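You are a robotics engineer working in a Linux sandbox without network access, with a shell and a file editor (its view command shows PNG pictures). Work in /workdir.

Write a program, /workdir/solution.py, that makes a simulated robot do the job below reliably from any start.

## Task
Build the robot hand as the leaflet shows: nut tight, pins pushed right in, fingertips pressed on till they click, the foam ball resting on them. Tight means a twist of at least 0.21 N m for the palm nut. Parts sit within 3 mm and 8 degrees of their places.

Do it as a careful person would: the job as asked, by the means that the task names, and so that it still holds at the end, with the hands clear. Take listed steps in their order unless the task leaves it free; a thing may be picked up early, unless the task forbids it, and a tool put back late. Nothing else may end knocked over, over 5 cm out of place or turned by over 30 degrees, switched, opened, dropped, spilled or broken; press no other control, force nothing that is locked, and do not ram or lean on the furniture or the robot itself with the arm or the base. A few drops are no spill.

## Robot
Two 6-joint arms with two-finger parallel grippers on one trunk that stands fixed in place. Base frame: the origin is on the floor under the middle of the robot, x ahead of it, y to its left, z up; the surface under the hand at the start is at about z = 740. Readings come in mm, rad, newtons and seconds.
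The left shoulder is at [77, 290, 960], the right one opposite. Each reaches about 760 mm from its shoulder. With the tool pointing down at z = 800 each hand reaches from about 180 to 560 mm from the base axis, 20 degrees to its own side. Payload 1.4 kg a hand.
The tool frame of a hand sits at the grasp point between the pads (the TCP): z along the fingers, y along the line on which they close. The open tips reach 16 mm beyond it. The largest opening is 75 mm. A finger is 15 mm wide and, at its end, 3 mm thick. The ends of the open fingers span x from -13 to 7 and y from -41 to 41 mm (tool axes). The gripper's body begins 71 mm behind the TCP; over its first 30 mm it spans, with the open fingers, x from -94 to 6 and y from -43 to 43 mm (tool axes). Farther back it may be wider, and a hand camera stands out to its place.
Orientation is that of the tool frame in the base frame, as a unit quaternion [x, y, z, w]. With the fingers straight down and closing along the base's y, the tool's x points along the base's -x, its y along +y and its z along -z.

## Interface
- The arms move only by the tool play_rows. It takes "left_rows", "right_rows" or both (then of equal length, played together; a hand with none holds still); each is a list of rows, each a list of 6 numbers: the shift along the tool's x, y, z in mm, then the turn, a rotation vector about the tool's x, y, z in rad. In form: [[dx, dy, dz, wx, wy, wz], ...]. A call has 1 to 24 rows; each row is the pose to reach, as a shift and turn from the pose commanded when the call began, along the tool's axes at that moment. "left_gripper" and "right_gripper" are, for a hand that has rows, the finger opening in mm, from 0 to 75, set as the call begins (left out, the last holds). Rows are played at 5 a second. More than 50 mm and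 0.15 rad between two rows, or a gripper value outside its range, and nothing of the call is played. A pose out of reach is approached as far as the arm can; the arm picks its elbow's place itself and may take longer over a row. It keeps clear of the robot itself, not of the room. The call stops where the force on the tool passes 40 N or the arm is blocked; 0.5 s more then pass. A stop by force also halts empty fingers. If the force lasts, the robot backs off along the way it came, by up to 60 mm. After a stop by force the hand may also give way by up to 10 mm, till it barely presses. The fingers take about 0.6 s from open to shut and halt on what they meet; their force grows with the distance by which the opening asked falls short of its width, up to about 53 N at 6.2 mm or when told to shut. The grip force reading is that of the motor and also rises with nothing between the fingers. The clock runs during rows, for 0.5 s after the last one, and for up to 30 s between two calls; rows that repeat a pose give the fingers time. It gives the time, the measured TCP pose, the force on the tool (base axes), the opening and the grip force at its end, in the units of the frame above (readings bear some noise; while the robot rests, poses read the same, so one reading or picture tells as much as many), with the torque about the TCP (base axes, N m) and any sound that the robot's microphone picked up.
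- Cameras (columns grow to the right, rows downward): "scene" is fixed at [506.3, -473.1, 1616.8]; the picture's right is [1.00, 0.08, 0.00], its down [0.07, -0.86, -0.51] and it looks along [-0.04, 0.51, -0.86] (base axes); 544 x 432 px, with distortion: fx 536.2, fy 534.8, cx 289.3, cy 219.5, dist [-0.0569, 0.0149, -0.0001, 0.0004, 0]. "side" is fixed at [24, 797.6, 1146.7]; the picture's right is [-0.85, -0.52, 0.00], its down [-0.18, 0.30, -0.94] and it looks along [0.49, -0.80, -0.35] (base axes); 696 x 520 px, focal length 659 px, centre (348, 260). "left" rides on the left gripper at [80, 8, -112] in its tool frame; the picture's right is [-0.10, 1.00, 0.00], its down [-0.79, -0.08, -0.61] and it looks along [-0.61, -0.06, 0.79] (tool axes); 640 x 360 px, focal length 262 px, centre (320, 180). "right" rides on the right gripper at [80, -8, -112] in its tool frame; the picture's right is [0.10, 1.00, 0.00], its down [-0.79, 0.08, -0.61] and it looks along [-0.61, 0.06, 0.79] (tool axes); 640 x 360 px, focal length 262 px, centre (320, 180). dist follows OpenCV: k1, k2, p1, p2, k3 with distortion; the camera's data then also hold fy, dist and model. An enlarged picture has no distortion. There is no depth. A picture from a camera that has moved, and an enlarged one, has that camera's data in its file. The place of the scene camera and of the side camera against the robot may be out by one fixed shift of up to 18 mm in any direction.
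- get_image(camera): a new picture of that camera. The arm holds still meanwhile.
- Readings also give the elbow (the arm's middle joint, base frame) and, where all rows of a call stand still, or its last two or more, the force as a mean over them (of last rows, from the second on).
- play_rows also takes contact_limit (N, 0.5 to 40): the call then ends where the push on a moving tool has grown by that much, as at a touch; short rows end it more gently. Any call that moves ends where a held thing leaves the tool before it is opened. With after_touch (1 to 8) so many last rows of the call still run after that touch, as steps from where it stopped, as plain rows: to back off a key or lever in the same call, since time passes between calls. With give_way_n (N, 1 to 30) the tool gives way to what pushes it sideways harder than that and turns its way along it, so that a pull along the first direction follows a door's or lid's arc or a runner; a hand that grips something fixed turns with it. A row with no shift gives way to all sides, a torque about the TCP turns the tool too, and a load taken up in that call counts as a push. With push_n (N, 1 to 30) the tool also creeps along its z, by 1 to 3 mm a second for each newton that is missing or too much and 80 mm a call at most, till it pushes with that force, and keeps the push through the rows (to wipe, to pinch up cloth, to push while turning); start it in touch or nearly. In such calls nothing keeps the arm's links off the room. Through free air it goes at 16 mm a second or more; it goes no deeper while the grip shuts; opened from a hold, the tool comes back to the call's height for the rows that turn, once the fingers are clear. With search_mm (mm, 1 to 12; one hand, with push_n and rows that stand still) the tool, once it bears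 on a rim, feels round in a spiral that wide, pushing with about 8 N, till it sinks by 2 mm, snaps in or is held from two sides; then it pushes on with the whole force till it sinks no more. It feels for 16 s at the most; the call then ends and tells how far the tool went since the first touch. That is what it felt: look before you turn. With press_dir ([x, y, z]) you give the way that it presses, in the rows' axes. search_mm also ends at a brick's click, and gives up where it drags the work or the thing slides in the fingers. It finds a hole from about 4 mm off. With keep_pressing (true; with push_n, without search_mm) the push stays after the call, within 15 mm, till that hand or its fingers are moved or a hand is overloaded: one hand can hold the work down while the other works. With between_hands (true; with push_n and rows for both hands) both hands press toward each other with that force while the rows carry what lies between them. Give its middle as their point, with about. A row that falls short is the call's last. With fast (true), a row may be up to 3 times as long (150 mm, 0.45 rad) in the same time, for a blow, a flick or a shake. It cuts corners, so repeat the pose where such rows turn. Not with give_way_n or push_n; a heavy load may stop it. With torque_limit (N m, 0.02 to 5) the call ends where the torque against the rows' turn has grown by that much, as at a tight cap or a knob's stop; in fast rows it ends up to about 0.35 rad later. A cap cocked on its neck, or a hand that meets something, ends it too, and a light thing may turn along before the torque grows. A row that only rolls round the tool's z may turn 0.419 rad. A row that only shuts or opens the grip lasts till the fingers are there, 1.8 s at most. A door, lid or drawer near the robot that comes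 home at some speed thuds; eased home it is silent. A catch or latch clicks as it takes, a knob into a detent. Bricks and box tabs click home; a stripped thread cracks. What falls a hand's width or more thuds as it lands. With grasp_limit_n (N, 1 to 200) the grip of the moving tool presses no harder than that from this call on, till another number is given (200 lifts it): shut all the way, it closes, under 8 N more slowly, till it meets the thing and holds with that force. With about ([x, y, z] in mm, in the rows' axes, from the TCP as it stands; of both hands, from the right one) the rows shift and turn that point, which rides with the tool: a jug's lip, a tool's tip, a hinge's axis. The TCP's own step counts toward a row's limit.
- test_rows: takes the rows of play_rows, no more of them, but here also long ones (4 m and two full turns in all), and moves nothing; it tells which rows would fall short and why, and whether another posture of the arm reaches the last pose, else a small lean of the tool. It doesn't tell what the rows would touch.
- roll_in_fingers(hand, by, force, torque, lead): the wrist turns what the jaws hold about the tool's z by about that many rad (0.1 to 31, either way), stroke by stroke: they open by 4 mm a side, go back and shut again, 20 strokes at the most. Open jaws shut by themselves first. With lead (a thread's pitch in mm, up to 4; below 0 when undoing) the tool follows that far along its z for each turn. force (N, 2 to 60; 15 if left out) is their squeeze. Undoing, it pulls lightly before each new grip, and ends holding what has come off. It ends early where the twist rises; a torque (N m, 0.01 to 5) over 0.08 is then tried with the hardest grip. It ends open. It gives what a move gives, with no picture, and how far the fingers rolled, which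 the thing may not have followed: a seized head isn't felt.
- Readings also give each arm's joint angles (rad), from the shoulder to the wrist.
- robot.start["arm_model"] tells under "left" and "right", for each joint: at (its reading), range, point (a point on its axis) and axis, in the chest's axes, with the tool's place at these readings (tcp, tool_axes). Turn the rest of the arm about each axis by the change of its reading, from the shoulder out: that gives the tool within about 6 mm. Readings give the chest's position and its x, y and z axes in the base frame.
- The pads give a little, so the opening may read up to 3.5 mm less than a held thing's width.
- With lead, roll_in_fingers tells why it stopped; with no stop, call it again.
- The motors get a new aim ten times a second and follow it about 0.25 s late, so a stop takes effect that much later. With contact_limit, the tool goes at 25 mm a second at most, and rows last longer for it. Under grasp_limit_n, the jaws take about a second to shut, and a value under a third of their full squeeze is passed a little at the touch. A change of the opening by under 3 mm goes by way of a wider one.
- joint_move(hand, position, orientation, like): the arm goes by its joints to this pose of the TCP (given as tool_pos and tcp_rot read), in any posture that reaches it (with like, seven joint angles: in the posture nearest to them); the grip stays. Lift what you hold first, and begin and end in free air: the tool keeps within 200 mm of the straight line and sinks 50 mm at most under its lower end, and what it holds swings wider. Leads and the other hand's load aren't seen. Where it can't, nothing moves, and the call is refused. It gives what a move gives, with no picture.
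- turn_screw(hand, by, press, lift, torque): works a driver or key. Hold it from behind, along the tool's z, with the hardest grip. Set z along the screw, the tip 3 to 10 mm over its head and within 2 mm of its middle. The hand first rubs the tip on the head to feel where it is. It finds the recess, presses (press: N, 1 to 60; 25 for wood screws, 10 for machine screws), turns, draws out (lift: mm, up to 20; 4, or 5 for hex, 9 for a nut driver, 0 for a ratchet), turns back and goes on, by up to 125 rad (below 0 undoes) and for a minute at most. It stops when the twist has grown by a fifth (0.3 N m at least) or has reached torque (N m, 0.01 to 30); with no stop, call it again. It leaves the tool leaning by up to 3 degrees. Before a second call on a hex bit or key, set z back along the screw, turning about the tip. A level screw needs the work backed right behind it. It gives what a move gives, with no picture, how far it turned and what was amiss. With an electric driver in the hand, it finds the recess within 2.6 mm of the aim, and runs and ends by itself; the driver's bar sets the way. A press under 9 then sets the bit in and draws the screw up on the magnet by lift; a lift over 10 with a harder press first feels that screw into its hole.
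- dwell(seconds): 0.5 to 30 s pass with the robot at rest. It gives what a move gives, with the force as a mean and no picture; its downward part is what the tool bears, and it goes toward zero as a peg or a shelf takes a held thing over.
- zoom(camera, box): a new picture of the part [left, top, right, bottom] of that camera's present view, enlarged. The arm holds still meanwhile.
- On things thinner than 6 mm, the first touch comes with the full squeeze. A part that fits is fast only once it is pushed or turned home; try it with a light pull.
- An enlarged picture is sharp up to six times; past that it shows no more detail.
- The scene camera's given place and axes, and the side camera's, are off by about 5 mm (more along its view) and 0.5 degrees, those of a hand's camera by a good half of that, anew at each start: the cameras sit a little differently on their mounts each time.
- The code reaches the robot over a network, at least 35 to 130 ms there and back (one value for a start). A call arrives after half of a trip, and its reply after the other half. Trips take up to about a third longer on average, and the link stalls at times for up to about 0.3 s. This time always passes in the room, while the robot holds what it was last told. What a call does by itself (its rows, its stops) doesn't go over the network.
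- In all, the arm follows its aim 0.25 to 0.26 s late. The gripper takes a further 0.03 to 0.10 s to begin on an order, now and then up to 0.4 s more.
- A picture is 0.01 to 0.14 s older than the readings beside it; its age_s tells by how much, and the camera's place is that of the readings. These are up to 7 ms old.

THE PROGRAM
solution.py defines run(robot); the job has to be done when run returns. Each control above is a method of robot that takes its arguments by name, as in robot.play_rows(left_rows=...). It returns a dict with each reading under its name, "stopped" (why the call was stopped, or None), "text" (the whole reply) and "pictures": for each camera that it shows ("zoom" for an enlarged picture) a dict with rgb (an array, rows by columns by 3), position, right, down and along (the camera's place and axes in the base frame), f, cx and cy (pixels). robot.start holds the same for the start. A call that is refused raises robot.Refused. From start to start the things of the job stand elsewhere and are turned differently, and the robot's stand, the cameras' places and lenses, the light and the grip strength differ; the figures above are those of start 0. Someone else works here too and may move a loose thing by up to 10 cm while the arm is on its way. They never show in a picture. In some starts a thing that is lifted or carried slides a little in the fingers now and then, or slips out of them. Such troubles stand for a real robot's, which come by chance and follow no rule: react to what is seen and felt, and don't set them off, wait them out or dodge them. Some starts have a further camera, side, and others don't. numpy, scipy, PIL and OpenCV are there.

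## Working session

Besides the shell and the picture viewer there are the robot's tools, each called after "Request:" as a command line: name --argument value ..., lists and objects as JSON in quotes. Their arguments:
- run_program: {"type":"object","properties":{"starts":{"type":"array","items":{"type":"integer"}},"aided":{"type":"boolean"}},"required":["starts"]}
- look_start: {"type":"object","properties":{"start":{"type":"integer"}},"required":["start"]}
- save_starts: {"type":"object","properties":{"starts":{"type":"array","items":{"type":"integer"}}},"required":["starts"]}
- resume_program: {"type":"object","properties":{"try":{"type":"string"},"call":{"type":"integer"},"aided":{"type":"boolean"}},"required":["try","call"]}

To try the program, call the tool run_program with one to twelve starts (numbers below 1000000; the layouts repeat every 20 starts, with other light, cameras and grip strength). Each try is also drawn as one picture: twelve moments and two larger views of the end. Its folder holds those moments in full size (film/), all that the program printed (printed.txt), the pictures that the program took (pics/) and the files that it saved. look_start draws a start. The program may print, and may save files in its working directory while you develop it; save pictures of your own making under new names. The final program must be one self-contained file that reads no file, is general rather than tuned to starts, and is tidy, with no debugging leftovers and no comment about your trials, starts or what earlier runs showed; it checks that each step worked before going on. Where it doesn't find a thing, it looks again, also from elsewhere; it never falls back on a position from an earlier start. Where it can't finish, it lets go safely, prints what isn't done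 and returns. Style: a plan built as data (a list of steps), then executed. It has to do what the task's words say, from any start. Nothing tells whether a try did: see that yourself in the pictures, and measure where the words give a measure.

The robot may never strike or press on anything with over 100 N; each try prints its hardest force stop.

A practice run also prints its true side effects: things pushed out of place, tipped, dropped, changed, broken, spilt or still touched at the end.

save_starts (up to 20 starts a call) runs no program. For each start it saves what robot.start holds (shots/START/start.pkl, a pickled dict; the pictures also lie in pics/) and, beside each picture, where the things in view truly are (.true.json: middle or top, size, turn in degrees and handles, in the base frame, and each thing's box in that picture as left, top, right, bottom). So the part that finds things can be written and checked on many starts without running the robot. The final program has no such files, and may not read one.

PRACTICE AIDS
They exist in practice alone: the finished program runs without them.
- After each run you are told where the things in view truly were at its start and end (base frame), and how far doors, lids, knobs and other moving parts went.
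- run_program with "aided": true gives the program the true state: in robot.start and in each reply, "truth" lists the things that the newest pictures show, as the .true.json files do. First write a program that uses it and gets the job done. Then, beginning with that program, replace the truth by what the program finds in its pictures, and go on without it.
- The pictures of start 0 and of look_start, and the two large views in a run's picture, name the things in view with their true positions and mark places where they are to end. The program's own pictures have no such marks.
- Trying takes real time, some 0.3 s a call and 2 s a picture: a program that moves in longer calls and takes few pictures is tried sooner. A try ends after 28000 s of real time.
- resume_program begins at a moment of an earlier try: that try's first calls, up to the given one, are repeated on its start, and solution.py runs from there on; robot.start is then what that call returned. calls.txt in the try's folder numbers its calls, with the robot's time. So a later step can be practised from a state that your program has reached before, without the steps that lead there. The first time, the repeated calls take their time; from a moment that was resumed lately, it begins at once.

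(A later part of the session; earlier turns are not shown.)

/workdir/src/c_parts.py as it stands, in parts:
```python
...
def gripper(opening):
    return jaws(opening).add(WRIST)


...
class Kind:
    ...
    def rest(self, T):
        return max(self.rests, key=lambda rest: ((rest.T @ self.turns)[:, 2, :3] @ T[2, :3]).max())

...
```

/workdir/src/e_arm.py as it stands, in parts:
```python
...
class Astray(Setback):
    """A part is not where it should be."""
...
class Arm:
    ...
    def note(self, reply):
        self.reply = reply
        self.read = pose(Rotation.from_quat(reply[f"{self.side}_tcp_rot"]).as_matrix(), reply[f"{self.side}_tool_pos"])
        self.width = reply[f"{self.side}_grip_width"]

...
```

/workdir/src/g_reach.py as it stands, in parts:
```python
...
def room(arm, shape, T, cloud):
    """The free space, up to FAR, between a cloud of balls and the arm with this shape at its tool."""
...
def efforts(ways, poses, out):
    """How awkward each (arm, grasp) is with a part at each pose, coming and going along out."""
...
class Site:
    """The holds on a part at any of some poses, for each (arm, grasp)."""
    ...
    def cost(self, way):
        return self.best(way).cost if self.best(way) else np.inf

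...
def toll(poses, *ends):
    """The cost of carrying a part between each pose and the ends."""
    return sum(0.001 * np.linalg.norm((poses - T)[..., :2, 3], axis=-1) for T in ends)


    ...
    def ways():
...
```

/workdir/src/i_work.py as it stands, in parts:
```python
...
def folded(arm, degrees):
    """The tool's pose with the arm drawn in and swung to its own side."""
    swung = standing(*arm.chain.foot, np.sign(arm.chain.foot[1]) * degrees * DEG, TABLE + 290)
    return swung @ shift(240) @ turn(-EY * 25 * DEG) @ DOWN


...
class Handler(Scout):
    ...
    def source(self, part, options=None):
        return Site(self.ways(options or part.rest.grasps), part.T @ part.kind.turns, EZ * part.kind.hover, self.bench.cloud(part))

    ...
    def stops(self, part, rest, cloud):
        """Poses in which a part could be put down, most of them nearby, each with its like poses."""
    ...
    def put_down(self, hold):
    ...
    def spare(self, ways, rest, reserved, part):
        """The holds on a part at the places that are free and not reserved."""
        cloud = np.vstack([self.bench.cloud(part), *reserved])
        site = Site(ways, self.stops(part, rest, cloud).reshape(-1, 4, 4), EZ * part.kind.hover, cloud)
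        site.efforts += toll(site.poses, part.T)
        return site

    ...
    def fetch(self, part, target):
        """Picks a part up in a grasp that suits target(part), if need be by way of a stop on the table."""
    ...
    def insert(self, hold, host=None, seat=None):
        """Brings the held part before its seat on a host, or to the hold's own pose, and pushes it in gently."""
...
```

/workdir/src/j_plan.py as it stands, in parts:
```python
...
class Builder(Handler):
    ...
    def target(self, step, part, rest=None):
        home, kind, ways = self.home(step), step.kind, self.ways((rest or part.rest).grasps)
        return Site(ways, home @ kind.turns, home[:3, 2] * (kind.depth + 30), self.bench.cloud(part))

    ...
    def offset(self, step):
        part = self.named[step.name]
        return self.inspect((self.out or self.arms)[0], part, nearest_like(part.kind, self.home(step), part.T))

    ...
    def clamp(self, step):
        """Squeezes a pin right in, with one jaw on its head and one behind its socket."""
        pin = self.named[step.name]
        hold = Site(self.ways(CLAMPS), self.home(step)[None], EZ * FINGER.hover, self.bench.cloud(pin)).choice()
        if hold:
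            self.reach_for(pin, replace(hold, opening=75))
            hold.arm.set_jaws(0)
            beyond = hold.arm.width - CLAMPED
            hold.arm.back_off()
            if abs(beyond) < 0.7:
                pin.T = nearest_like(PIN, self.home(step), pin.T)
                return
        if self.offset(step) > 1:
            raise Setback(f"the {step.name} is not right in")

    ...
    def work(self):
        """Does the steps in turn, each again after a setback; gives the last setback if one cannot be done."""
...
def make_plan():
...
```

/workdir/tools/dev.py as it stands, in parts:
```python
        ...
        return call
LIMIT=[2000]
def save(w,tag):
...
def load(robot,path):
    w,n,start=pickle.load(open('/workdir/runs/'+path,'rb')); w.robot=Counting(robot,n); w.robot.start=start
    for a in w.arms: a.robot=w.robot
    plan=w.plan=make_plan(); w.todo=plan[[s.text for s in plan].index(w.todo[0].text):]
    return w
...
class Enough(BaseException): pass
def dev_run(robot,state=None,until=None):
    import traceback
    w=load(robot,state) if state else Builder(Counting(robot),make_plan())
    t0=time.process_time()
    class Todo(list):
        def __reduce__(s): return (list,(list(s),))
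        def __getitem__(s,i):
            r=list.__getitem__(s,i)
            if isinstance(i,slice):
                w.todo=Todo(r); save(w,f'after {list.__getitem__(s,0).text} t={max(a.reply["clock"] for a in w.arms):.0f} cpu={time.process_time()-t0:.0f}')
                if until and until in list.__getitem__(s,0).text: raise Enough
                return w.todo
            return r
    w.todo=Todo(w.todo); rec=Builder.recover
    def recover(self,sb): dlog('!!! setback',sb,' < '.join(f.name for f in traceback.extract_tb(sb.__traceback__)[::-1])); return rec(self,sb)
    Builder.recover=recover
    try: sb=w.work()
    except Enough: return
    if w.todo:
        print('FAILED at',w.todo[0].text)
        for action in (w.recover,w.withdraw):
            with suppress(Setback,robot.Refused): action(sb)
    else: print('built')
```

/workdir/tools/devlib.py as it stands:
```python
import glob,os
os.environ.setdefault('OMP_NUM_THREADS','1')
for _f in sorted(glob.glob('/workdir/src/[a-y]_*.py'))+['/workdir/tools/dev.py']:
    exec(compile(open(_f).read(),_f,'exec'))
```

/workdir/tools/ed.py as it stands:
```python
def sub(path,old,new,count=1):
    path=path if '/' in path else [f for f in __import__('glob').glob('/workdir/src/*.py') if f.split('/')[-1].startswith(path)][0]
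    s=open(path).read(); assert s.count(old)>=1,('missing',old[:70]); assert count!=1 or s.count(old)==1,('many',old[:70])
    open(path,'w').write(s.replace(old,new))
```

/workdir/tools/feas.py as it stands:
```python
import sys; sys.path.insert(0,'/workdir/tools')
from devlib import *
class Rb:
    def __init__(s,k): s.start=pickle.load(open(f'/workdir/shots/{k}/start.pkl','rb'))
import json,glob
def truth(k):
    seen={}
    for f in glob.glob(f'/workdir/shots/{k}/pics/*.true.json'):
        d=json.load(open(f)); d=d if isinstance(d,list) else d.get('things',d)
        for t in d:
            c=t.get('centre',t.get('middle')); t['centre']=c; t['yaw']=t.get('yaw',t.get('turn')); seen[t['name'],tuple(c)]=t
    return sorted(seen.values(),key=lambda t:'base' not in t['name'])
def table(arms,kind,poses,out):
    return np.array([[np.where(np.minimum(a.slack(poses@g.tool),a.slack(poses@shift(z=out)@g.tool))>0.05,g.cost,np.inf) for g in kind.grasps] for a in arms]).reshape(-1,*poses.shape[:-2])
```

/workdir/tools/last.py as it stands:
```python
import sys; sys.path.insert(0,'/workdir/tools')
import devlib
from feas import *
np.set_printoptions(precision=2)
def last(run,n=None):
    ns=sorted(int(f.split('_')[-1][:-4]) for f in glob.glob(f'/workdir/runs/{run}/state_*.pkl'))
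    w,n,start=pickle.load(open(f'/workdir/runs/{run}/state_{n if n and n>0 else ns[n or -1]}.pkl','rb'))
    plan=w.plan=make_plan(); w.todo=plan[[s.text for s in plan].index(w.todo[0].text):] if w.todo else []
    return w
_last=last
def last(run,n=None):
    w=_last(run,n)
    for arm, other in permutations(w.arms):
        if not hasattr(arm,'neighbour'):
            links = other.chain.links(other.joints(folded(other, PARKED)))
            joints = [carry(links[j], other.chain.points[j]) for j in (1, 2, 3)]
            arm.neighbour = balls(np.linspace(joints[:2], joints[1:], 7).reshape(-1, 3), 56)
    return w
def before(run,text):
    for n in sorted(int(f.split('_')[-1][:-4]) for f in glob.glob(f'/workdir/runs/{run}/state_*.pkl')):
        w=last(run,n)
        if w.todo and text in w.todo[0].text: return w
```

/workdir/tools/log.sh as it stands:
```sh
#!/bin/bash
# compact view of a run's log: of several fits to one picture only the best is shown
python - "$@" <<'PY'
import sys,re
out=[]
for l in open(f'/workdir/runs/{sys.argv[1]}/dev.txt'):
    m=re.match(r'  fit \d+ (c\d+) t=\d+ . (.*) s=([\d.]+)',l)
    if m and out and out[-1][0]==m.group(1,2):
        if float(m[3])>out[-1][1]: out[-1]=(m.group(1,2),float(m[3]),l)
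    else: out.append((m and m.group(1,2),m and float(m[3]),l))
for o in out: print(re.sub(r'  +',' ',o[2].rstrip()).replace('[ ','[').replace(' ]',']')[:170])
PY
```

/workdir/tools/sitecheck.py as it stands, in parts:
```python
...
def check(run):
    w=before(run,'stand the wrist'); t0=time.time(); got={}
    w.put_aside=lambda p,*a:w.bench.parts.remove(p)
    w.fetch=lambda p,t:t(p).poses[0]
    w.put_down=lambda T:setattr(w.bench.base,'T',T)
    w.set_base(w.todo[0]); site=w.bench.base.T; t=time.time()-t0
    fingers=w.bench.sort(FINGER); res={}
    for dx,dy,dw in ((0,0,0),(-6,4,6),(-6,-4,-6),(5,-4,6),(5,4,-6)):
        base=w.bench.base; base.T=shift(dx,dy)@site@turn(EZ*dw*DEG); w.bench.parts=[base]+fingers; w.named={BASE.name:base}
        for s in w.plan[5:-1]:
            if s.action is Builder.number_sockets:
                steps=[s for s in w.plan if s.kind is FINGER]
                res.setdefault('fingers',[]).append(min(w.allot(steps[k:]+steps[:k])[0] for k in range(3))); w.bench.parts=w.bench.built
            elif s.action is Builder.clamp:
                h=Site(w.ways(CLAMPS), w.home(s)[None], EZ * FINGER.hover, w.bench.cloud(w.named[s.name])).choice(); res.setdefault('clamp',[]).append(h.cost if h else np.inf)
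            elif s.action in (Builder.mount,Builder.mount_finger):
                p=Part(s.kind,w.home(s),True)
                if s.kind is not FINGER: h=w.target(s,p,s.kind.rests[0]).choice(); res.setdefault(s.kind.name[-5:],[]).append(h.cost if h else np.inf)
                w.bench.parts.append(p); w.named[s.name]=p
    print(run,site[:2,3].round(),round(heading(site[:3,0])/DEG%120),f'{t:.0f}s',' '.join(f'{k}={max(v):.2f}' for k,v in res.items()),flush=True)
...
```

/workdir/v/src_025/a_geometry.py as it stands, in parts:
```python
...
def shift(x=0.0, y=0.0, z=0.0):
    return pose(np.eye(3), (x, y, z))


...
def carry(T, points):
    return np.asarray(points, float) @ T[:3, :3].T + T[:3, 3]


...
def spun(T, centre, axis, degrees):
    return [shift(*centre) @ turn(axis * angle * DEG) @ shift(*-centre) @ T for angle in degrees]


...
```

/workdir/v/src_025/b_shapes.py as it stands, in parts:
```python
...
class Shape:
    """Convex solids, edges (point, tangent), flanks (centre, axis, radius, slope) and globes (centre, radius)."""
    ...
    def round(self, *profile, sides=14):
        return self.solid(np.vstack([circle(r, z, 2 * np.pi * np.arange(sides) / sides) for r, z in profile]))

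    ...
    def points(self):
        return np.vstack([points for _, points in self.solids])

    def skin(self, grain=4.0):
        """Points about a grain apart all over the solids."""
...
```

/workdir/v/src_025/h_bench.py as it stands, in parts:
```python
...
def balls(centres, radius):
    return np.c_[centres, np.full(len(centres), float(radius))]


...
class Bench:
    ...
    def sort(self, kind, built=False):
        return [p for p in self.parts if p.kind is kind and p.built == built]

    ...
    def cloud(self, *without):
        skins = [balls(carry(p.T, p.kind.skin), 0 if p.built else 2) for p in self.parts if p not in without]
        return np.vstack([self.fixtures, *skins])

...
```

```bash
cd /workdir && python - <<'E'
import re
s=open('tools/sitecheck.py').read()
s=s.replace("""                w.bench.parts.append(p)""","""                if s.kind is PIN and len(sys.argv)==2:
                    t=w.target(s,p,s.kind.rests[0]); o=[]
                    for way,k in np.argwhere(np.isfinite(t.efforts)):
                        a,g=t.ways[way]; r=[room(a,gripper(27),shift(*t.out*x)@t.poses[k]@g.tool,t.cloud) for x in (0,1)]
                        o.append((round(min(r)),a.side[0],int(way%20),int(k),np.round(r).tolist(),round(float(t.efforts[way,k]),2)))
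                    print((dx,dy,dw),s.name,h and round(h.cost,2),sorted(o)[::-1][:3]); t=0
                w.bench.parts.append(p)""")
open('tools/sitecheck.py','w').write(s)
E
python tools/sitecheck.py 025_start29 & python tools/sitecheck.py 025_start47 > v/d2.txt; wait; cat v/d2.txt
```

```text
(0, 0, 0) first pin 0.28 [(4, 'r', 10, 0, [4.0, 16.0], 0.01), (-2, 'r', 11, 0, [-2.0, 24.0], 0.09), (-8, 'l', 2, 0, [-8.0, 14.0], 0.51)]
(0, 0, 0) second pin 0.33 [(4, 'l', 10, 0, [4.0, 28.0], 0.06), (3, 'l', 16, 0, [3.0, 23.0], 0.1), (2, 'l', 18, 0, [2.0, 5.0], 0.44)]
(0, 0, 0) third pin 0.27 [(4, 'l', 10, 5, [4.0, 30.0], 0.2), (4, 'l', 10, 0, [4.0, 28.0], 0.0), (3, 'l', 16, 5, [3.0, 30.0], 0.22)]
(-6, 4, 6) first pin None [(-2, 'r', 11, 0, [-2.0, 9.0], 0.1), (-2, 'r', 10, 0, [4.0, -2.0], 0.02), (-8, 'l', 2, 0, [-8.0, -2.0], 0.59)]
(-6, 4, 6) second pin 0.32 [(4, 'l', 10, 0, [4.0, 28.0], 0.05), (3, 'l', 16, 0, [3.0, 30.0], 0.09), (2, 'l', 18, 0, [2.0, 15.0], 0.56)]
(-6, 4, 6) third pin 0.28 [(4, 'l', 10, 5, [4.0, 30.0], 0.2), (4, 'l', 10, 0, [4.0, 28.0], 0.01), (3, 'l', 16, 5, [3.0, 30.0], 0.23)]
(-6, -4, -6) first pin 0.28 [(4, 'r', 10, 0, [4.0, 27.0], 0.01), (-2, 'r', 11, 0, [-2.0, 24.0], 0.09), (-3, 'l', 18, 1, [-3.0, 30.0], 0.98)]
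(-6, -4, -6) second pin 0.33 [(4, 'l', 10, 0, [4.0, 18.0], 0.06), (3, 'l', 16, 0, [3.0, 3.0], 0.1), (1, 'r', 3, 5, [1.0, 27.0], 0.95)]
(-6, -4, -6) third pin 0.27 [(4, 'l', 10, 5, [4.0, 30.0], 0.19), (4, 'l', 10, 0, [4.0, 28.0], 0.0), (3, 'l', 16, 5, [3.0, 30.0], 0.5)]
(5, -4, 6) first pin 0.29 [(4, 'r', 10, 0, [4.0, 9.0], 0.02), (2, 'r', 16, 0, [3.0, 2.0], 0.34), (-2, 'r', 11, 0, [-2.0, 16.0], 0.1)]
(5, -4, 6) second pin 0.32 [(4, 'l', 10, 0, [4.0, 28.0], 0.05), (3, 'l', 16, 0, [3.0, 30.0], 0.09), (2, 'r', 5, 5, [2.0, 30.0], 2.26)]
(5, -4, 6) third pin 0.28 [(4, 'l', 10, 5, [4.0, 30.0], 0.2), (4, 'l', 10, 0, [4.0, 28.0], 0.01), (3, 'l', 16, 5, [3.0, 30.0], 0.23)]
(5, 4, -6) first pin 0.31 [(4, 'r', 10, 0, [4.0, 28.0], 0.04), (-2, 'r', 11, 0, [-2.0, 24.0], 0.09), (-3, 'l', 18, 1, [-3.0, 30.0], 0.81)]
(5, 4, -6) second pin 0.34 [(4, 'l', 10, 0, [4.0, 24.0], 0.06), (3, 'l', 16, 0, [3.0, 13.0], 0.11), (2, 'l', 17, 0, [2.0, 2.0], 0.23)]
(5, 4, -6) third pin 0.27 [(4, 'l', 10, 5, [4.0, 30.0], 0.19), (4, 'l', 10, 0, [4.0, 28.0], 0.0), (3, 'l', 16, 0, [3.0, 30.0], 0.14)]
025_start29 [308.  72.] 76 0s motor=0.19 plate=0.16 m nut=0.31 fingers=2.00 pin=inf clamp=1.13 ertip=0.52  ball=0.02
(0, 0, 0) first pin 0.3 [(4, 'l', 10, 0, [4.0, 28.0], 0.03), (-2, 'l', 11, 0, [-2.0, 24.0], 0.07), (-3, 'l', 12, 5, [-3.0, 30.0], 0.53)]
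(0, 0, 0) second pin 0.68 [(4, 'l', 10, 0, [4.0, 28.0], 0.41), (3, 'l', 16, 0, [3.0, 30.0], 0.22), (2, 'l', 19, 0, [2.0, 30.0], 0.79)]
(0, 0, 0) third pin 0.39 [(4, 'l', 10, 0, [4.0, 28.0], 0.12), (3, 'l', 16, 0, [3.0, 30.0], 0.14), (2, 'l', 19, 0, [2.0, 30.0], 0.78)]
(-6, 4, 6) first pin 0.27 [(4, 'l', 10, 0, [4.0, 28.0], 0.0), (2, 'l', 11, 5, [2.0, 30.0], 0.36), (-2, 'l', 11, 0, [-2.0, 24.0], 0.07)]
(-6, 4, 6) second pin 0.88 [(3, 'r', 11, 5, [3.0, 9.0], 0.24), (3, 'l', 16, 0, [3.0, 30.0], 0.51), (2, 'l', 19, 0, [2.0, 30.0], 0.89)]
(-6, 4, 6) third pin 0.36 [(4, 'l', 10, 0, [4.0, 28.0], 0.09), (3, 'l', 16, 0, [3.0, 30.0], 0.13), (2, 'l', 19, 1, [2.0, 30.0], 1.0)]
(-6, -4, -6) first pin 0.27 [(4, 'l', 10, 0, [4.0, 28.0], 0.0), (-2, 'l', 11, 0, [-2.0, 24.0], 0.08), (-3, 'l', 12, 5, [-3.0, 30.0], 0.53)]
(-6, -4, -6) second pin 0.41 [(4, 'l', 10, 0, [4.0, 28.0], 0.14), (3, 'l', 16, 0, [3.0, 30.0], 0.14), (2, 'l', 19, 0, [2.0, 30.0], 0.77)]
(-6, -4, -6) third pin 0.52 [(4, 'l', 10, 0, [4.0, 28.0], 0.25), (3, 'l', 16, 0, [3.0, 30.0], 0.17), (2, 'l', 19, 0, [2.0, 30.0], 0.79)]
(5, -4, 6) first pin 0.29 [(4, 'l', 10, 0, [4.0, 28.0], 0.02), (2, 'l', 11, 5, [2.0, 30.0], 0.34), (-2, 'l', 11, 0, [-2.0, 24.0], 0.07)]
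(5, -4, 6) second pin 0.78 [(3, 'r', 11, 5, [3.0, 20.0], 0.14), (2, 'l', 19, 0, [2.0, 30.0], 0.89), (2, 'l', 18, 0, [2.0, 30.0], 0.57)]
(5, -4, 6) third pin 0.36 [(4, 'l', 10, 0, [4.0, 28.0], 0.09), (3, 'l', 16, 0, [3.0, 30.0], 0.13), (2, 'l', 19, 1, [2.0, 30.0], 0.88)]
(5, 4, -6) first pin None [(-2, 'l', 11, 0, [-2.0, 24.0], 0.08), (-3, 'l', 12, 5, [-3.0, 30.0], 0.63), (-5, 'l', 13, 5, [-5.0, 30.0], 0.93)]
(5, 4, -6) second pin 0.39 [(4, 'l', 10, 0, [4.0, 28.0], 0.12), (3, 'l', 16, 0, [3.0, 30.0], 0.14), (2, 'l', 19, 0, [2.0, 30.0], 0.77)]
(5, 4, -6) third pin 0.58 [(4, 'l', 10, 0, [4.0, 28.0], 0.31), (3, 'l', 16, 0, [3.0, 30.0], 0.21), (2, 'l', 19, 0, [2.0, 30.0], 0.79)]
025_start47 [455. 345.] 94 0s motor=0.22 plate=0.16 m nut=0.31 fingers=1.58 pin=inf clamp=0.48 ertip=0.51  ball=0.02
```

```bash
cd /workdir && cat > /tmp/ed2.py <<'E'
import sys; sys.path.insert(0,'tools')
from ed import sub
sub('j_','''costs + 3)
    return 0.7 * costs + 0.3 * nudged''','''costs + 8)
    return 0.6 * costs + 0.4 * nudged''')
sub('j_','''        home, kind, ways = self.home(step), step.kind, self.ways((rest or part.rest).grasps)
        return Site(ways, home @ kind.turns, home[:3, 2] * (kind.depth + 30), self.bench.cloud(part))
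''','''        """The holds on a part in its seat. A pin may go in turned any way, but rather with a flat on top."""
        home, kind, ways = self.home(step), step.kind, self.ways((rest or part.rest).grasps)
        turns = NUT.turns if kind is PIN else kind.turns
        site = Site(ways, home @ turns, home[:3, 2] * (kind.depth + 30), self.bench.cloud(part))
        site.efforts += 0.7 * (np.arange(len(turns)) * kind.fold % len(turns) > 0)
        return site
''')
E
python /tmp/ed2.py; (python tools/sitecheck.py 025_start{29,32,35,37,41} 024_start{29,32,35,37,41} > v/d1.txt 2>&1 & python tools/sitecheck.py 025_start{42,43,45,46,47} 024_start{42,43,45,46,47} > v/d2.txt 2>&1; wait); cat v/d1.txt v/d2.txt | cut -c1-150
```

```text
Still running in the background as job /tmp/bash_jobs.1000/3c94e2ab4fba (pid 8000).
```

```bash
cd /workdir; cat v/d1.txt v/d2.txt | cut -c1-150; ps aux | grep sitecheck | head -3
```

```text
025_start29 [371. 177.] 56 4s motor=0.16 plate=0.17 m nut=0.31 fingers=2.60 pin=1.00 clamp=0.50 ertip=0.51  ball=0.02
025_start32 [392. 114.] 57 3s motor=0.16 plate=0.16 m nut=0.31 fingers=2.30 pin=0.86 clamp=0.49 ertip=0.51  ball=0.02
025_start35 [350.  30.] 75 3s motor=0.14 plate=0.16 m nut=0.31 fingers=1.47 pin=0.34 clamp=0.72 ertip=0.53  ball=0.04
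025_start37 [350.   9.] 45 3s motor=0.22 plate=0.16 m nut=0.31 fingers=1.55 pin=0.51 clamp=0.49 ertip=0.49  ball=0.07
025_start41 [371. -33.] 47 2s motor=0.21 plate=0.16 m nut=0.31 fingers=1.10 pin=0.59 clamp=0.50 ertip=0.52  ball=0.05
024_start29 [392. 177.] 66 4s motor=0.17 plate=0.16 m nut=0.31 fingers=2.73 pin=1.14 clamp=0.50 ertip=0.52  ball=0.02
024_start32 [392.  72.] 106 3s motor=0.29 plate=0.16 m nut=0.31 fingers=1.69 pin=0.34 clamp=0.51 ertip=0.51  ball=0.02
024_start35 [350.  30.] 75 3s motor=0.14 plate=0.16 m nut=0.31 fingers=1.47 pin=0.34 clamp=0.72 ertip=0.53  ball=0.04
025_start42 [371.  51.] 91 4s motor=0.16 plate=0.16 m nut=0.31 fingers=1.77 pin=0.33 clamp=0.53 ertip=0.52  ball=0.04
025_start43 [350.  51.] 85 5s motor=0.17 plate=0.16 m nut=0.31 fingers=2.12 pin=0.34 clamp=0.53 ertip=0.54  ball=0.07
025_start45 [350.   9.] 85 3s motor=0.16 plate=0.16 m nut=0.31 fingers=1.60 pin=0.38 clamp=0.53 ertip=0.52  ball=0.02
025_start46 [392.  93.] 114 4s motor=0.14 plate=0.16 m nut=0.31 fingers=2.70 pin=0.35 clamp=0.50 ertip=0.51  ball=0.02
025_start47 [455. 345.] 94 4s motor=0.22 plate=0.16 m nut=0.31 fingers=1.58 pin=1.69 clamp=0.48 ertip=0.51  ball=0.02
024_start42 [371.  51.] 91 4s motor=0.16 plate=0.16 m nut=0.31 fingers=1.76 pin=0.33 clamp=0.53 ertip=0.52  ball=0.04
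024_start43 [350.  51.] 85 5s motor=0.17 plate=0.16 m nut=0.31 fingers=2.14 pin=0.34 clamp=0.53 ertip=0.54  ball=0.07
024_start45 [350.   9.] 85 3s motor=0.16 plate=0.16 m nut=0.31 fingers=1.59 pin=0.39 clamp=0.53 ertip=0.52  ball=0.02
024_start46 [392.  93.] 114 3s motor=0.14 plate=0.16 m nut=0.31 fingers=2.69 pin=0.35 clamp=0.50 ertip=0.51  ball=0.02
agent     8126  0.0  0.0   4320  2664 ?        S    10:04   0:00 grep sitecheck
```

```bash
cd /workdir; pkill -f sitecheck; python - <<'E'
import sys; sys.path.insert(0,'tools')
from ed import sub
sub('j_','''        if self.offset(step) > 1:
''','''        if self.offset(step) > (0.5 if hold else 1.5):
''')
sub('tools/dev.py','''    plan=w.plan=make_plan(); w.todo''','''    for arm, other in permutations(w.arms):
        if not hasattr(arm,'neighbour'):
            links = other.chain.links(other.joints(folded(other, PARKED)))
            joints = [carry(links[j], other.chain.points[j]) for j in (1, 2, 3)]
            arm.neighbour = balls(np.linspace(joints[:2], joints[1:], 7).reshape(-1, 3), 56)
    plan=w.plan=make_plan(); w.todo''')
sub('tools/dev.py','def dev_run(robot,state=None,until=None):','def dev_run(robot,state=None,until=None,first=None):')
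sub('tools/dev.py','''    try: sb=w.work()
''','''    try:
        if first: first(w)
        sb=w.work()
''')
E
cat > solution.py <<'E'
import sys; sys.path.insert(0,'/workdir/tools')
from devlib import *
def run(robot):
    def first(w):
        a=w.arms[0]; a.note(robot.start); a.sent,a.goal,a.halted=a.read,a.T,True; w.out=[a]
        w.recover(Astray('dropped',w.bench.sort(NUT)[0]))
    dev_run(robot,'025_start45/state_305.pkl','tighten',first)
E
sed -n '300,320p' runs/025_start45/calls.txt | cut -c1-70
```

```text
300 418.6 s play_rows
301 419.6 s play_rows
302 421.3 s play_rows
303 425.0 s play_rows
304 425.9 s play_rows
305 426.0 s zoom
306 432.3 s play_rows
307 433.1 s play_rows
308 433.3 s zoom
309 434.6 s play_rows
310 434.7 s zoom
311 435.8 s play_rows
312 436.6 s play_rows
313 437.4 s play_rows
314 438.2 s play_rows
315 439.8 s play_rows
316 441.0 s play_rows
317 443.2 s play_rows
318 445.7 s play_rows
319 446.6 s play_rows
320 446.7 s zoom
```

Request:
resume_program --try "025_start45" --call 317

```text
start 45: the program ran to its end; ended at 492 s after 13 calls; force stops 0; side effects: none; picture: runs/026_start45/film.png
truly, at the start (base frame, mm): wrist base middle [571.0, -15.0, 787.0], turned -55.0 degrees; palm plate middle [376.0, 198.0, 755.0], turned 140.0 degrees; finger motor middle [648.0, 182.0, 764.0], turned 172.0 degrees; robot finger middle [544.0, -192.0, 795.0], turned 9.0 degrees; knuckle pin middle [368.0, 2.0, 748.0], turned -89.0 degrees; finger motor middle [594.0, 189.0, 764.0], turned -28.0 degrees; robot finger middle [553.0, -252.0, 795.0], turned 9.0 degrees; knuckle pin middle [350.0, -141.0, 748.0], turned -69.0 degrees; finger motor middle [668.0, 287.0, 764.0], turned -87.0 degrees; robot finger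 middle [562.0, -311.0, 795.0], turned 9.0 degrees; knuckle pin middle [436.0, -241.0, 748.0], turned -115.0 degrees; small foam ball middle [343.0, -316.0, 766.0], turned -123.0 degrees; fingertip middle [449.0, -54.0, 750.0], turned -179.0 degrees; fingertip middle [444.0, -108.0, 750.0], turned -64.0 degrees; fingertip middle [384.0, -208.0, 750.0], turned -90.0 degrees; palm nut middle [453.0, 447.0, 747.0], turned -150.0 degrees
truly, at the end (base frame, mm): wrist base middle [350.0, 7.0, 787.0], turned -5.0 degrees; palm plate middle [340.0, 2.0, 827.0], turned 115.0 degrees; finger motor middle [368.0, -6.0, 794.0], turned 136.0 degrees; robot finger middle [544.0, -192.0, 795.0], turned 9.0 degrees; knuckle pin middle [414.0, -157.0, 748.0], turned -89.0 degrees; finger motor middle [329.0, -3.0, 794.0], turned 9.0 degrees; robot finger middle [553.0, -252.0, 795.0], turned 9.0 degrees; knuckle pin middle [350.0, -141.0, 748.0], turned -69.0 degrees; finger motor middle [351.0, 30.0, 794.0], turned -150.0 degrees; robot finger middle [562.0, -311.0, 795.0], turned 9.0 degrees; knuckle pin middle [436.0, -241.0, 748.0], turned -115.0 degrees; small foam ball middle [343.0, -316.0, 766.0], turned -123.0 degrees; fingertip middle [449.0, -54.0, 750.0], turned -179.0 degrees; fingertip middle [444.0, -108.0, 750.0], turned -64.0 degrees; fingertip middle [384.0, -208.0, 750.0], turned -90.0 degrees; palm nut middle [422.0, 485.0, 747.0], turned -122.0 degrees
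put the palm nut on the palm plate: the palm nut lies the other way round
put the palm nut on the palm plate: no grasp takes the palm nut to its place
put the palm nut on the palm plate: no grasp takes the palm nut to its place
put the palm nut on the palm plate: no grasp takes the palm nut to its place
put the palm nut on the palm plate: no grasp takes the palm nut to its place
put the palm nut on the palm plate: no grasp takes the palm nut to its place
put the palm nut on the palm plate: no grasp takes the palm nut to its place
FAILED at put the palm nut on the palm plate
```

```bash
cd /workdir; cat > /tmp/n2.py <<'E'
import sys; sys.path.insert(0,'/workdir/tools')
from last import *
w=last('025_start45',305); nut=w.bench.sort(NUT)[0]
d=pickle.load(open(sorted(glob.glob('runs/026_start45/fit/*.pkl'))[-1],'rb')); nut.T=d['fit'].T; print(nut.T,NUT.rests.index(nut.rest))
src=w.source(nut); t=w.spare(w.ways(nut.rest.grasps),NUT.rests[1],(),nut)
print(len(t.poses))
for way,(a,g) in enumerate(src.ways[:20]):
    print(a.side,round(np.arcsin(g.tool[2,0])/DEG),round(src.efforts[way].min(),2),round(src.cost(way),2),round(t.efforts[way].min(),2),np.isfinite(t.efforts[way]).sum(),round(t.cost(way),2))
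E
python /tmp/n2.py
```

```text
[[ -0.86  -0.52  -0.   420.78]
 [ -0.52   0.86   0.   483.  ]
 [ -0.     0.01  -1.   752.22]
 [  0.     0.     0.     1.  ]] 2
33696
left 0 0.0 0.0 inf 0 inf
left 11 0.02 0.02 inf 0 inf
left 22 0.07 0.07 inf 0 inf
left 33 0.17 0.17 inf 0 inf
left 44 0.34 0.34 inf 0 inf
left 54 inf inf 0.54 379 0.54
left -11 0.04 0.04 inf 0 inf
left -22 0.18 0.18 inf 0 inf
left -33 0.4 0.4 inf 0 inf
left -44 inf inf 0.62 507 0.62
left 0 0.0 0.0 inf 0 inf
left 11 0.02 0.02 inf 0 inf
left 22 0.07 0.07 inf 0 inf
left 33 0.17 0.17 inf 0 inf
left 44 0.34 0.34 inf 0 inf
left 54 inf inf 0.54 379 0.54
left -11 0.04 0.04 inf 0 inf
left -22 0.18 0.18 inf 0 inf
left -33 0.4 0.4 inf 0 inf
left -44 inf inf 0.62 507 0.62
```

```bash
cd /workdir; python - <<'E'
import sys; sys.path.insert(0,'tools')
from ed import sub
sub('i_','''    def spare(self, ways, rest, reserved, part):
        """The holds on a part at the places that are free and not reserved."""
        cloud = np.vstack([self.bench.cloud(part), *reserved])
        site = Site(ways, self.stops(part, rest, cloud).reshape(-1, 4, 4), EZ * part.kind.hover, cloud)
        site.efforts += toll(site.poses, part.T)
        return site

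    def put_aside(self, part, *reserved, rest=None):
        self.put_down(self.fetch(part, partial(self.spare, self.ways(part.rest.grasps), rest or part.rest, reserved)))
''','''    def spare(self, part, ways, rest, reserved=(), tilts=()):
        """The holds on a part at the places that are free and not reserved. From a tilt it settles by itself."""
        cloud = np.vstack([self.bench.cloud(part), *reserved])
        poses = self.stops(part, rest, cloud).reshape(-1, 4, 4)
        if tilts:
            poses = (poses[np.abs(poses[:, 2, 1]) < 0.1, None] @ spun(EYE, part.kind.middle, EY, tilts)).reshape(-1, 4, 4)
        site = Site(ways, poses, EZ * part.kind.hover, cloud)
        site.efforts += toll(poses, part.T) + 0.06 * np.resize(np.abs(tilts), len(poses))
        return site

    def put_aside(self, part, rest=None, **more):
        self.put_down(self.fetch(part, partial(self.spare, ways=self.ways(part.rest.grasps), rest=rest or part.rest, **more)))
''')
sub('i_','self.spare([(arm, arm.origin.grasp)], rest, (), part)','self.spare(part, [(arm, arm.origin.grasp)], rest)')
sub('i_','self.put_aside(part, rest=rests[rests.index(part.rest) - 1])','self.put_aside(part, rests[rests.index(part.rest) - 1], tilts=(-12, -6, 0, 6, 12))')
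sub('i_','self.put_aside(other, balls(carry(hold.T @ hold.grasp.tool, gripper(hold.opening).skin(12)), 2))','self.put_aside(other, reserved=[balls(carry(hold.T @ hold.grasp.tool, gripper(hold.opening).skin(12)), 2)])')
sub('j_','self.put_aside(part, balls(carry(site, Shape().round((82, 0), (82, 190)).skin(12)), 2))','self.put_aside(part, reserved=[balls(carry(site, Shape().round((82, 0), (82, 190)).skin(12)), 2)])')
E
sed -i 's/t=w.spare(.*/t=w.spare(nut,w.ways(nut.rest.grasps),NUT.rests[1],tilts=(-12,-6,0,6,12))/; s/ways\[:20\]/ways[:10]/' /tmp/n2.py; python /tmp/n2.py
```

```text
[[ -0.86  -0.52  -0.   420.78]
 [ -0.52   0.86   0.   483.  ]
 [ -0.     0.01  -1.   752.22]
 [  0.     0.     0.     1.  ]] 2
14040
left 0 0.0 0.0 inf 0 inf
left 11 0.02 0.02 inf 0 inf
left 22 0.07 0.07 inf 0 inf
left 33 0.17 0.17 1.02 332 inf
left 44 0.34 0.34 0.77 755 0.77
left 54 inf inf 0.54 1633 0.54
left -11 0.04 0.04 inf 0 inf
left -22 0.18 0.18 inf 0 inf
left -33 0.4 0.4 0.74 980 0.74
left -44 inf inf 0.62 2072 0.62
```

Request:
resume_program --try "025_start45" --call 317

```text
start 45: the program ran to its end; ended at 745 s after 176 calls; force stops 0; side effects: none; picture: runs/027_start45/film.png
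truly, at the start (base frame, mm): wrist base middle [571.0, -15.0, 787.0], turned -55.0 degrees; palm plate middle [376.0, 198.0, 755.0], turned 140.0 degrees; finger motor middle [648.0, 182.0, 764.0], turned 172.0 degrees; robot finger middle [544.0, -192.0, 795.0], turned 9.0 degrees; knuckle pin middle [368.0, 2.0, 748.0], turned -89.0 degrees; finger motor middle [594.0, 189.0, 764.0], turned -28.0 degrees; robot finger middle [553.0, -252.0, 795.0], turned 9.0 degrees; knuckle pin middle [350.0, -141.0, 748.0], turned -69.0 degrees; finger motor middle [668.0, 287.0, 764.0], turned -87.0 degrees; robot finger middle [562.0, -311.0, 795.0], turned 9.0 degrees; knuckle pin middle [436.0, -241.0, 748.0], turned -115.0 degrees; small foam ball middle [343.0, -316.0, 766.0], turned -123.0 degrees; fingertip middle [449.0, -54.0, 750.0], turned -179.0 degrees; fingertip middle [444.0, -108.0, 750.0], turned -64.0 degrees; fingertip middle [384.0, -208.0, 750.0], turned -90.0 degrees; palm nut middle [453.0, 447.0, 747.0], turned -150.0 degrees
truly, at the end (base frame, mm): wrist base middle [349.0, 7.0, 787.0], turned -5.0 degrees; palm plate middle [339.0, 3.0, 827.0], turned 115.0 degrees; finger motor middle [368.0, -6.0, 794.0], turned 135.0 degrees; robot finger middle [544.0, -192.0, 795.0], turned 9.0 degrees; knuckle pin middle [414.0, -157.0, 748.0], turned -89.0 degrees; finger motor middle [328.0, -2.0, 794.0], turned 8.0 degrees; robot finger middle [553.0, -252.0, 795.0], turned 9.0 degrees; knuckle pin middle [350.0, -141.0, 748.0], turned -69.0 degrees; finger motor middle [351.0, 30.0, 794.0], turned -151.0 degrees; robot finger middle [562.0, -311.0, 795.0], turned 9.0 degrees; knuckle pin middle [436.0, -241.0, 748.0], turned -115.0 degrees; small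 foam ball middle [343.0, -316.0, 766.0], turned -123.0 degrees; fingertip middle [449.0, -54.0, 750.0], turned -179.0 degrees; fingertip middle [444.0, -108.0, 750.0], turned -64.0 degrees; fingertip middle [384.0, -208.0, 750.0], turned -90.0 degrees; palm nut middle [349.0, 7.0, 827.0], turned 127.0 degrees
put the palm nut on the palm plate: the palm nut lies the other way round
```

```bash
cd /workdir; bash tools/log.sh 027_start45 | cut -c1-140 | head -60
```

```text
!!! setback dropped
 fit 2 c314 t=454 l palm nut s=0.68 n=198 d=[0.6 0.3 -2.] r=[-0.5 -3.1 0.] z=12.3 tilt=[-0.4 -0.]
!!! setback the palm nut lies the other way round sight < reach_for < pick < g < fetch < mount < work
 fit 3 c320 t=462 l palm nut s=0.70 n=167 d=[0.3 -0.2 -1.1] r=[-0.2 -1.3 5.] z=11.2 tilt=[1. -0.2]
 fit 5 c323 t=464 l palm nut s=0.69 n=147 d=[-1. -0. 0.5] r=[0.2 -0.1 -4.9] z=11.7 tilt=[1. -0.1]
 pick palm nut l lean 44 open 48 cost 0.34 w=26.7 at [420.9 482.9]
 fit 6 c333 t=477 l palm nut* s=0.76 n=117 d=[-0. 0.2 -1.1] r=[-0.2 -0. -0.] z=58.7 tilt=[-0.4 -56.9]
 put_down l lean -40 open 48 cost 0.77 at [371. 456.9] yaw -90
 fit 8 c343 t=493 l palm nut s=0.61 n=96 d=[-9.2 1.5 -2.4] r=[-3.2 0. -0.4] z=12.0 tilt=[-0.4 -57.2]
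 fit 10 c346 t=495 l palm nut s=0.71 n=95 d=[-1.1 1.2 -0.9] r=[-0.6 0. 0.1] z=11.0 tilt=[-0.3 -57.3]
 pick palm nut l lean -39 open 48 cost 0.49 w=26.2 at [371.5 458.6]
 fit 12 c353 t=506 l palm nut* s=0.75 n=83 d=[-2.1 -1.1 -0.1] r=[0.6 -2.4 0.1] z=45.8 tilt=[3.5 2.4]
 put_down l lean 51 open 48 cost 0.80 at [454.4 533.6] yaw -150
 fit 13 c362 t=518 l palm nut s=0.73 n=154 d=[0.4 2. -1.2] r=[1.6 -1.6 -7.4] z=-1.2 tilt=[3.8 0.8]
 fit 15 c365 t=521 l palm nut s=0.70 n=151 d=[-0. -1.5 1.1] r=[0.8 -0.6 6.3] z=-0.1 tilt=[3.2 0.4]
 pick palm nut l lean 5 open 48 cost 0.02 w=26.2 at [454.2 533.9]
 fit 17 c374 t=535 l palm nut* s=0.83 n=126 d=[1.1 -0.1 -1.5] r=[-0.9 -2.9 0.] z=122.1 tilt=[-2.9 1.7]
 fit 18 c375 t=535 l wrist base+4 s=0.66 n=1109 d=[-0.3 0.3 -0.1] r=[0.1 -0.3 -0.5] z=-0.1 tilt=[-0.3 -0.1]
 fit 19 c378 t=537 l palm nut* s=0.79 n=126 d=[0.2 -0. -0.3] r=[0. -0.1 -0.] z=105.5 tilt=[-0.6 -0.1]
 fit 21 c379 t=537 l palm plate+4 s=0.65 n=570 d=[-0.2 -0.4 0.2] r=[-0.1 0.1 -0.1] z=72.0 tilt=[-0.4 0.1]
 press c383 aim 4 True at 7.2 side=[0.6 0.2 0.] push 2.0 F=[2.0, -1.7, 4.5]
 fit 22 c385 t=544 l palm nut* s=0.85 n=125 d=[-0.1 -0. 0.1] r=[0.1 0.3 0.] z=86.3 tilt=[-0.3 0.1]
 insert l lean 11 open 48 cost 0.36 load=[0. -0. -4.] F=[-0.2, 0.1, 8.6]
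 fit 24 c391 t=551 l wrist base+4 s=0.68 n=1304 d=[-0. -1.2 -0.7] r=[-0.4 -0.1 0.3] z=-0.7 tilt=[-0.1 0.4]
 fit 28 c391 t=551 l palm nut s=0.82 n=137 d=[-0. -0.2 1.7] r=[-0.7 -0.5 0.] z=86.9 tilt=[-0.7 1.1]
 inspect palm nut 7.68
=== saved after put the palm nut on the palm plate t=551 cpu=9 391
 fit 33 c394 t=556 l wrist base+5 s=0.72 n=1210 d=[-0.5 0.8 0.1] r=[-0.2 -0.2 -0.4] z=0.1 tilt=[-0.2 0.2]
 fit 34 c396 t=558 l wrist base+5 s=0.71 n=1283 d=[0.3 -0.2 0.1] r=[-0.2 -0.2 0.] z=0.1 tilt=[-0.2 0.2]
 call 467 play_rows stopped in row 14 (left hand): the torque grew by the amount asked; the commanded pose is now the measured one {}
 fit 35 c481 t=745 l wrist base+4 s=0.66 n=1311 d=[-0.2 0.2 -0.8] r=[-0.3 -0.1 -0.4] z=-0.8 tilt=[-0.1 0.3]
 fit 36 c481 t=745 l palm nut s=0.81 n=137 d=[0.1 -0.3 0.1] r=[-0.4 -0.3 -0.] z=79.2 tilt=[-0.6 0.8]
 inspect palm nut 0.07
=== saved after tighten the palm nut t=745 cpu=11 481
```

```bash
cd /workdir; cat > solution.py <<'E'
import sys; sys.path.insert(0,'/workdir/tools')
from devlib import *
def run(robot): dev_run(robot)
E
cp solution.py tools/stub.py; sed -i 's/^LIMIT=\[2000\]/LIMIT=[2600]/' tools/dev.py
```

```text
(no output)
```

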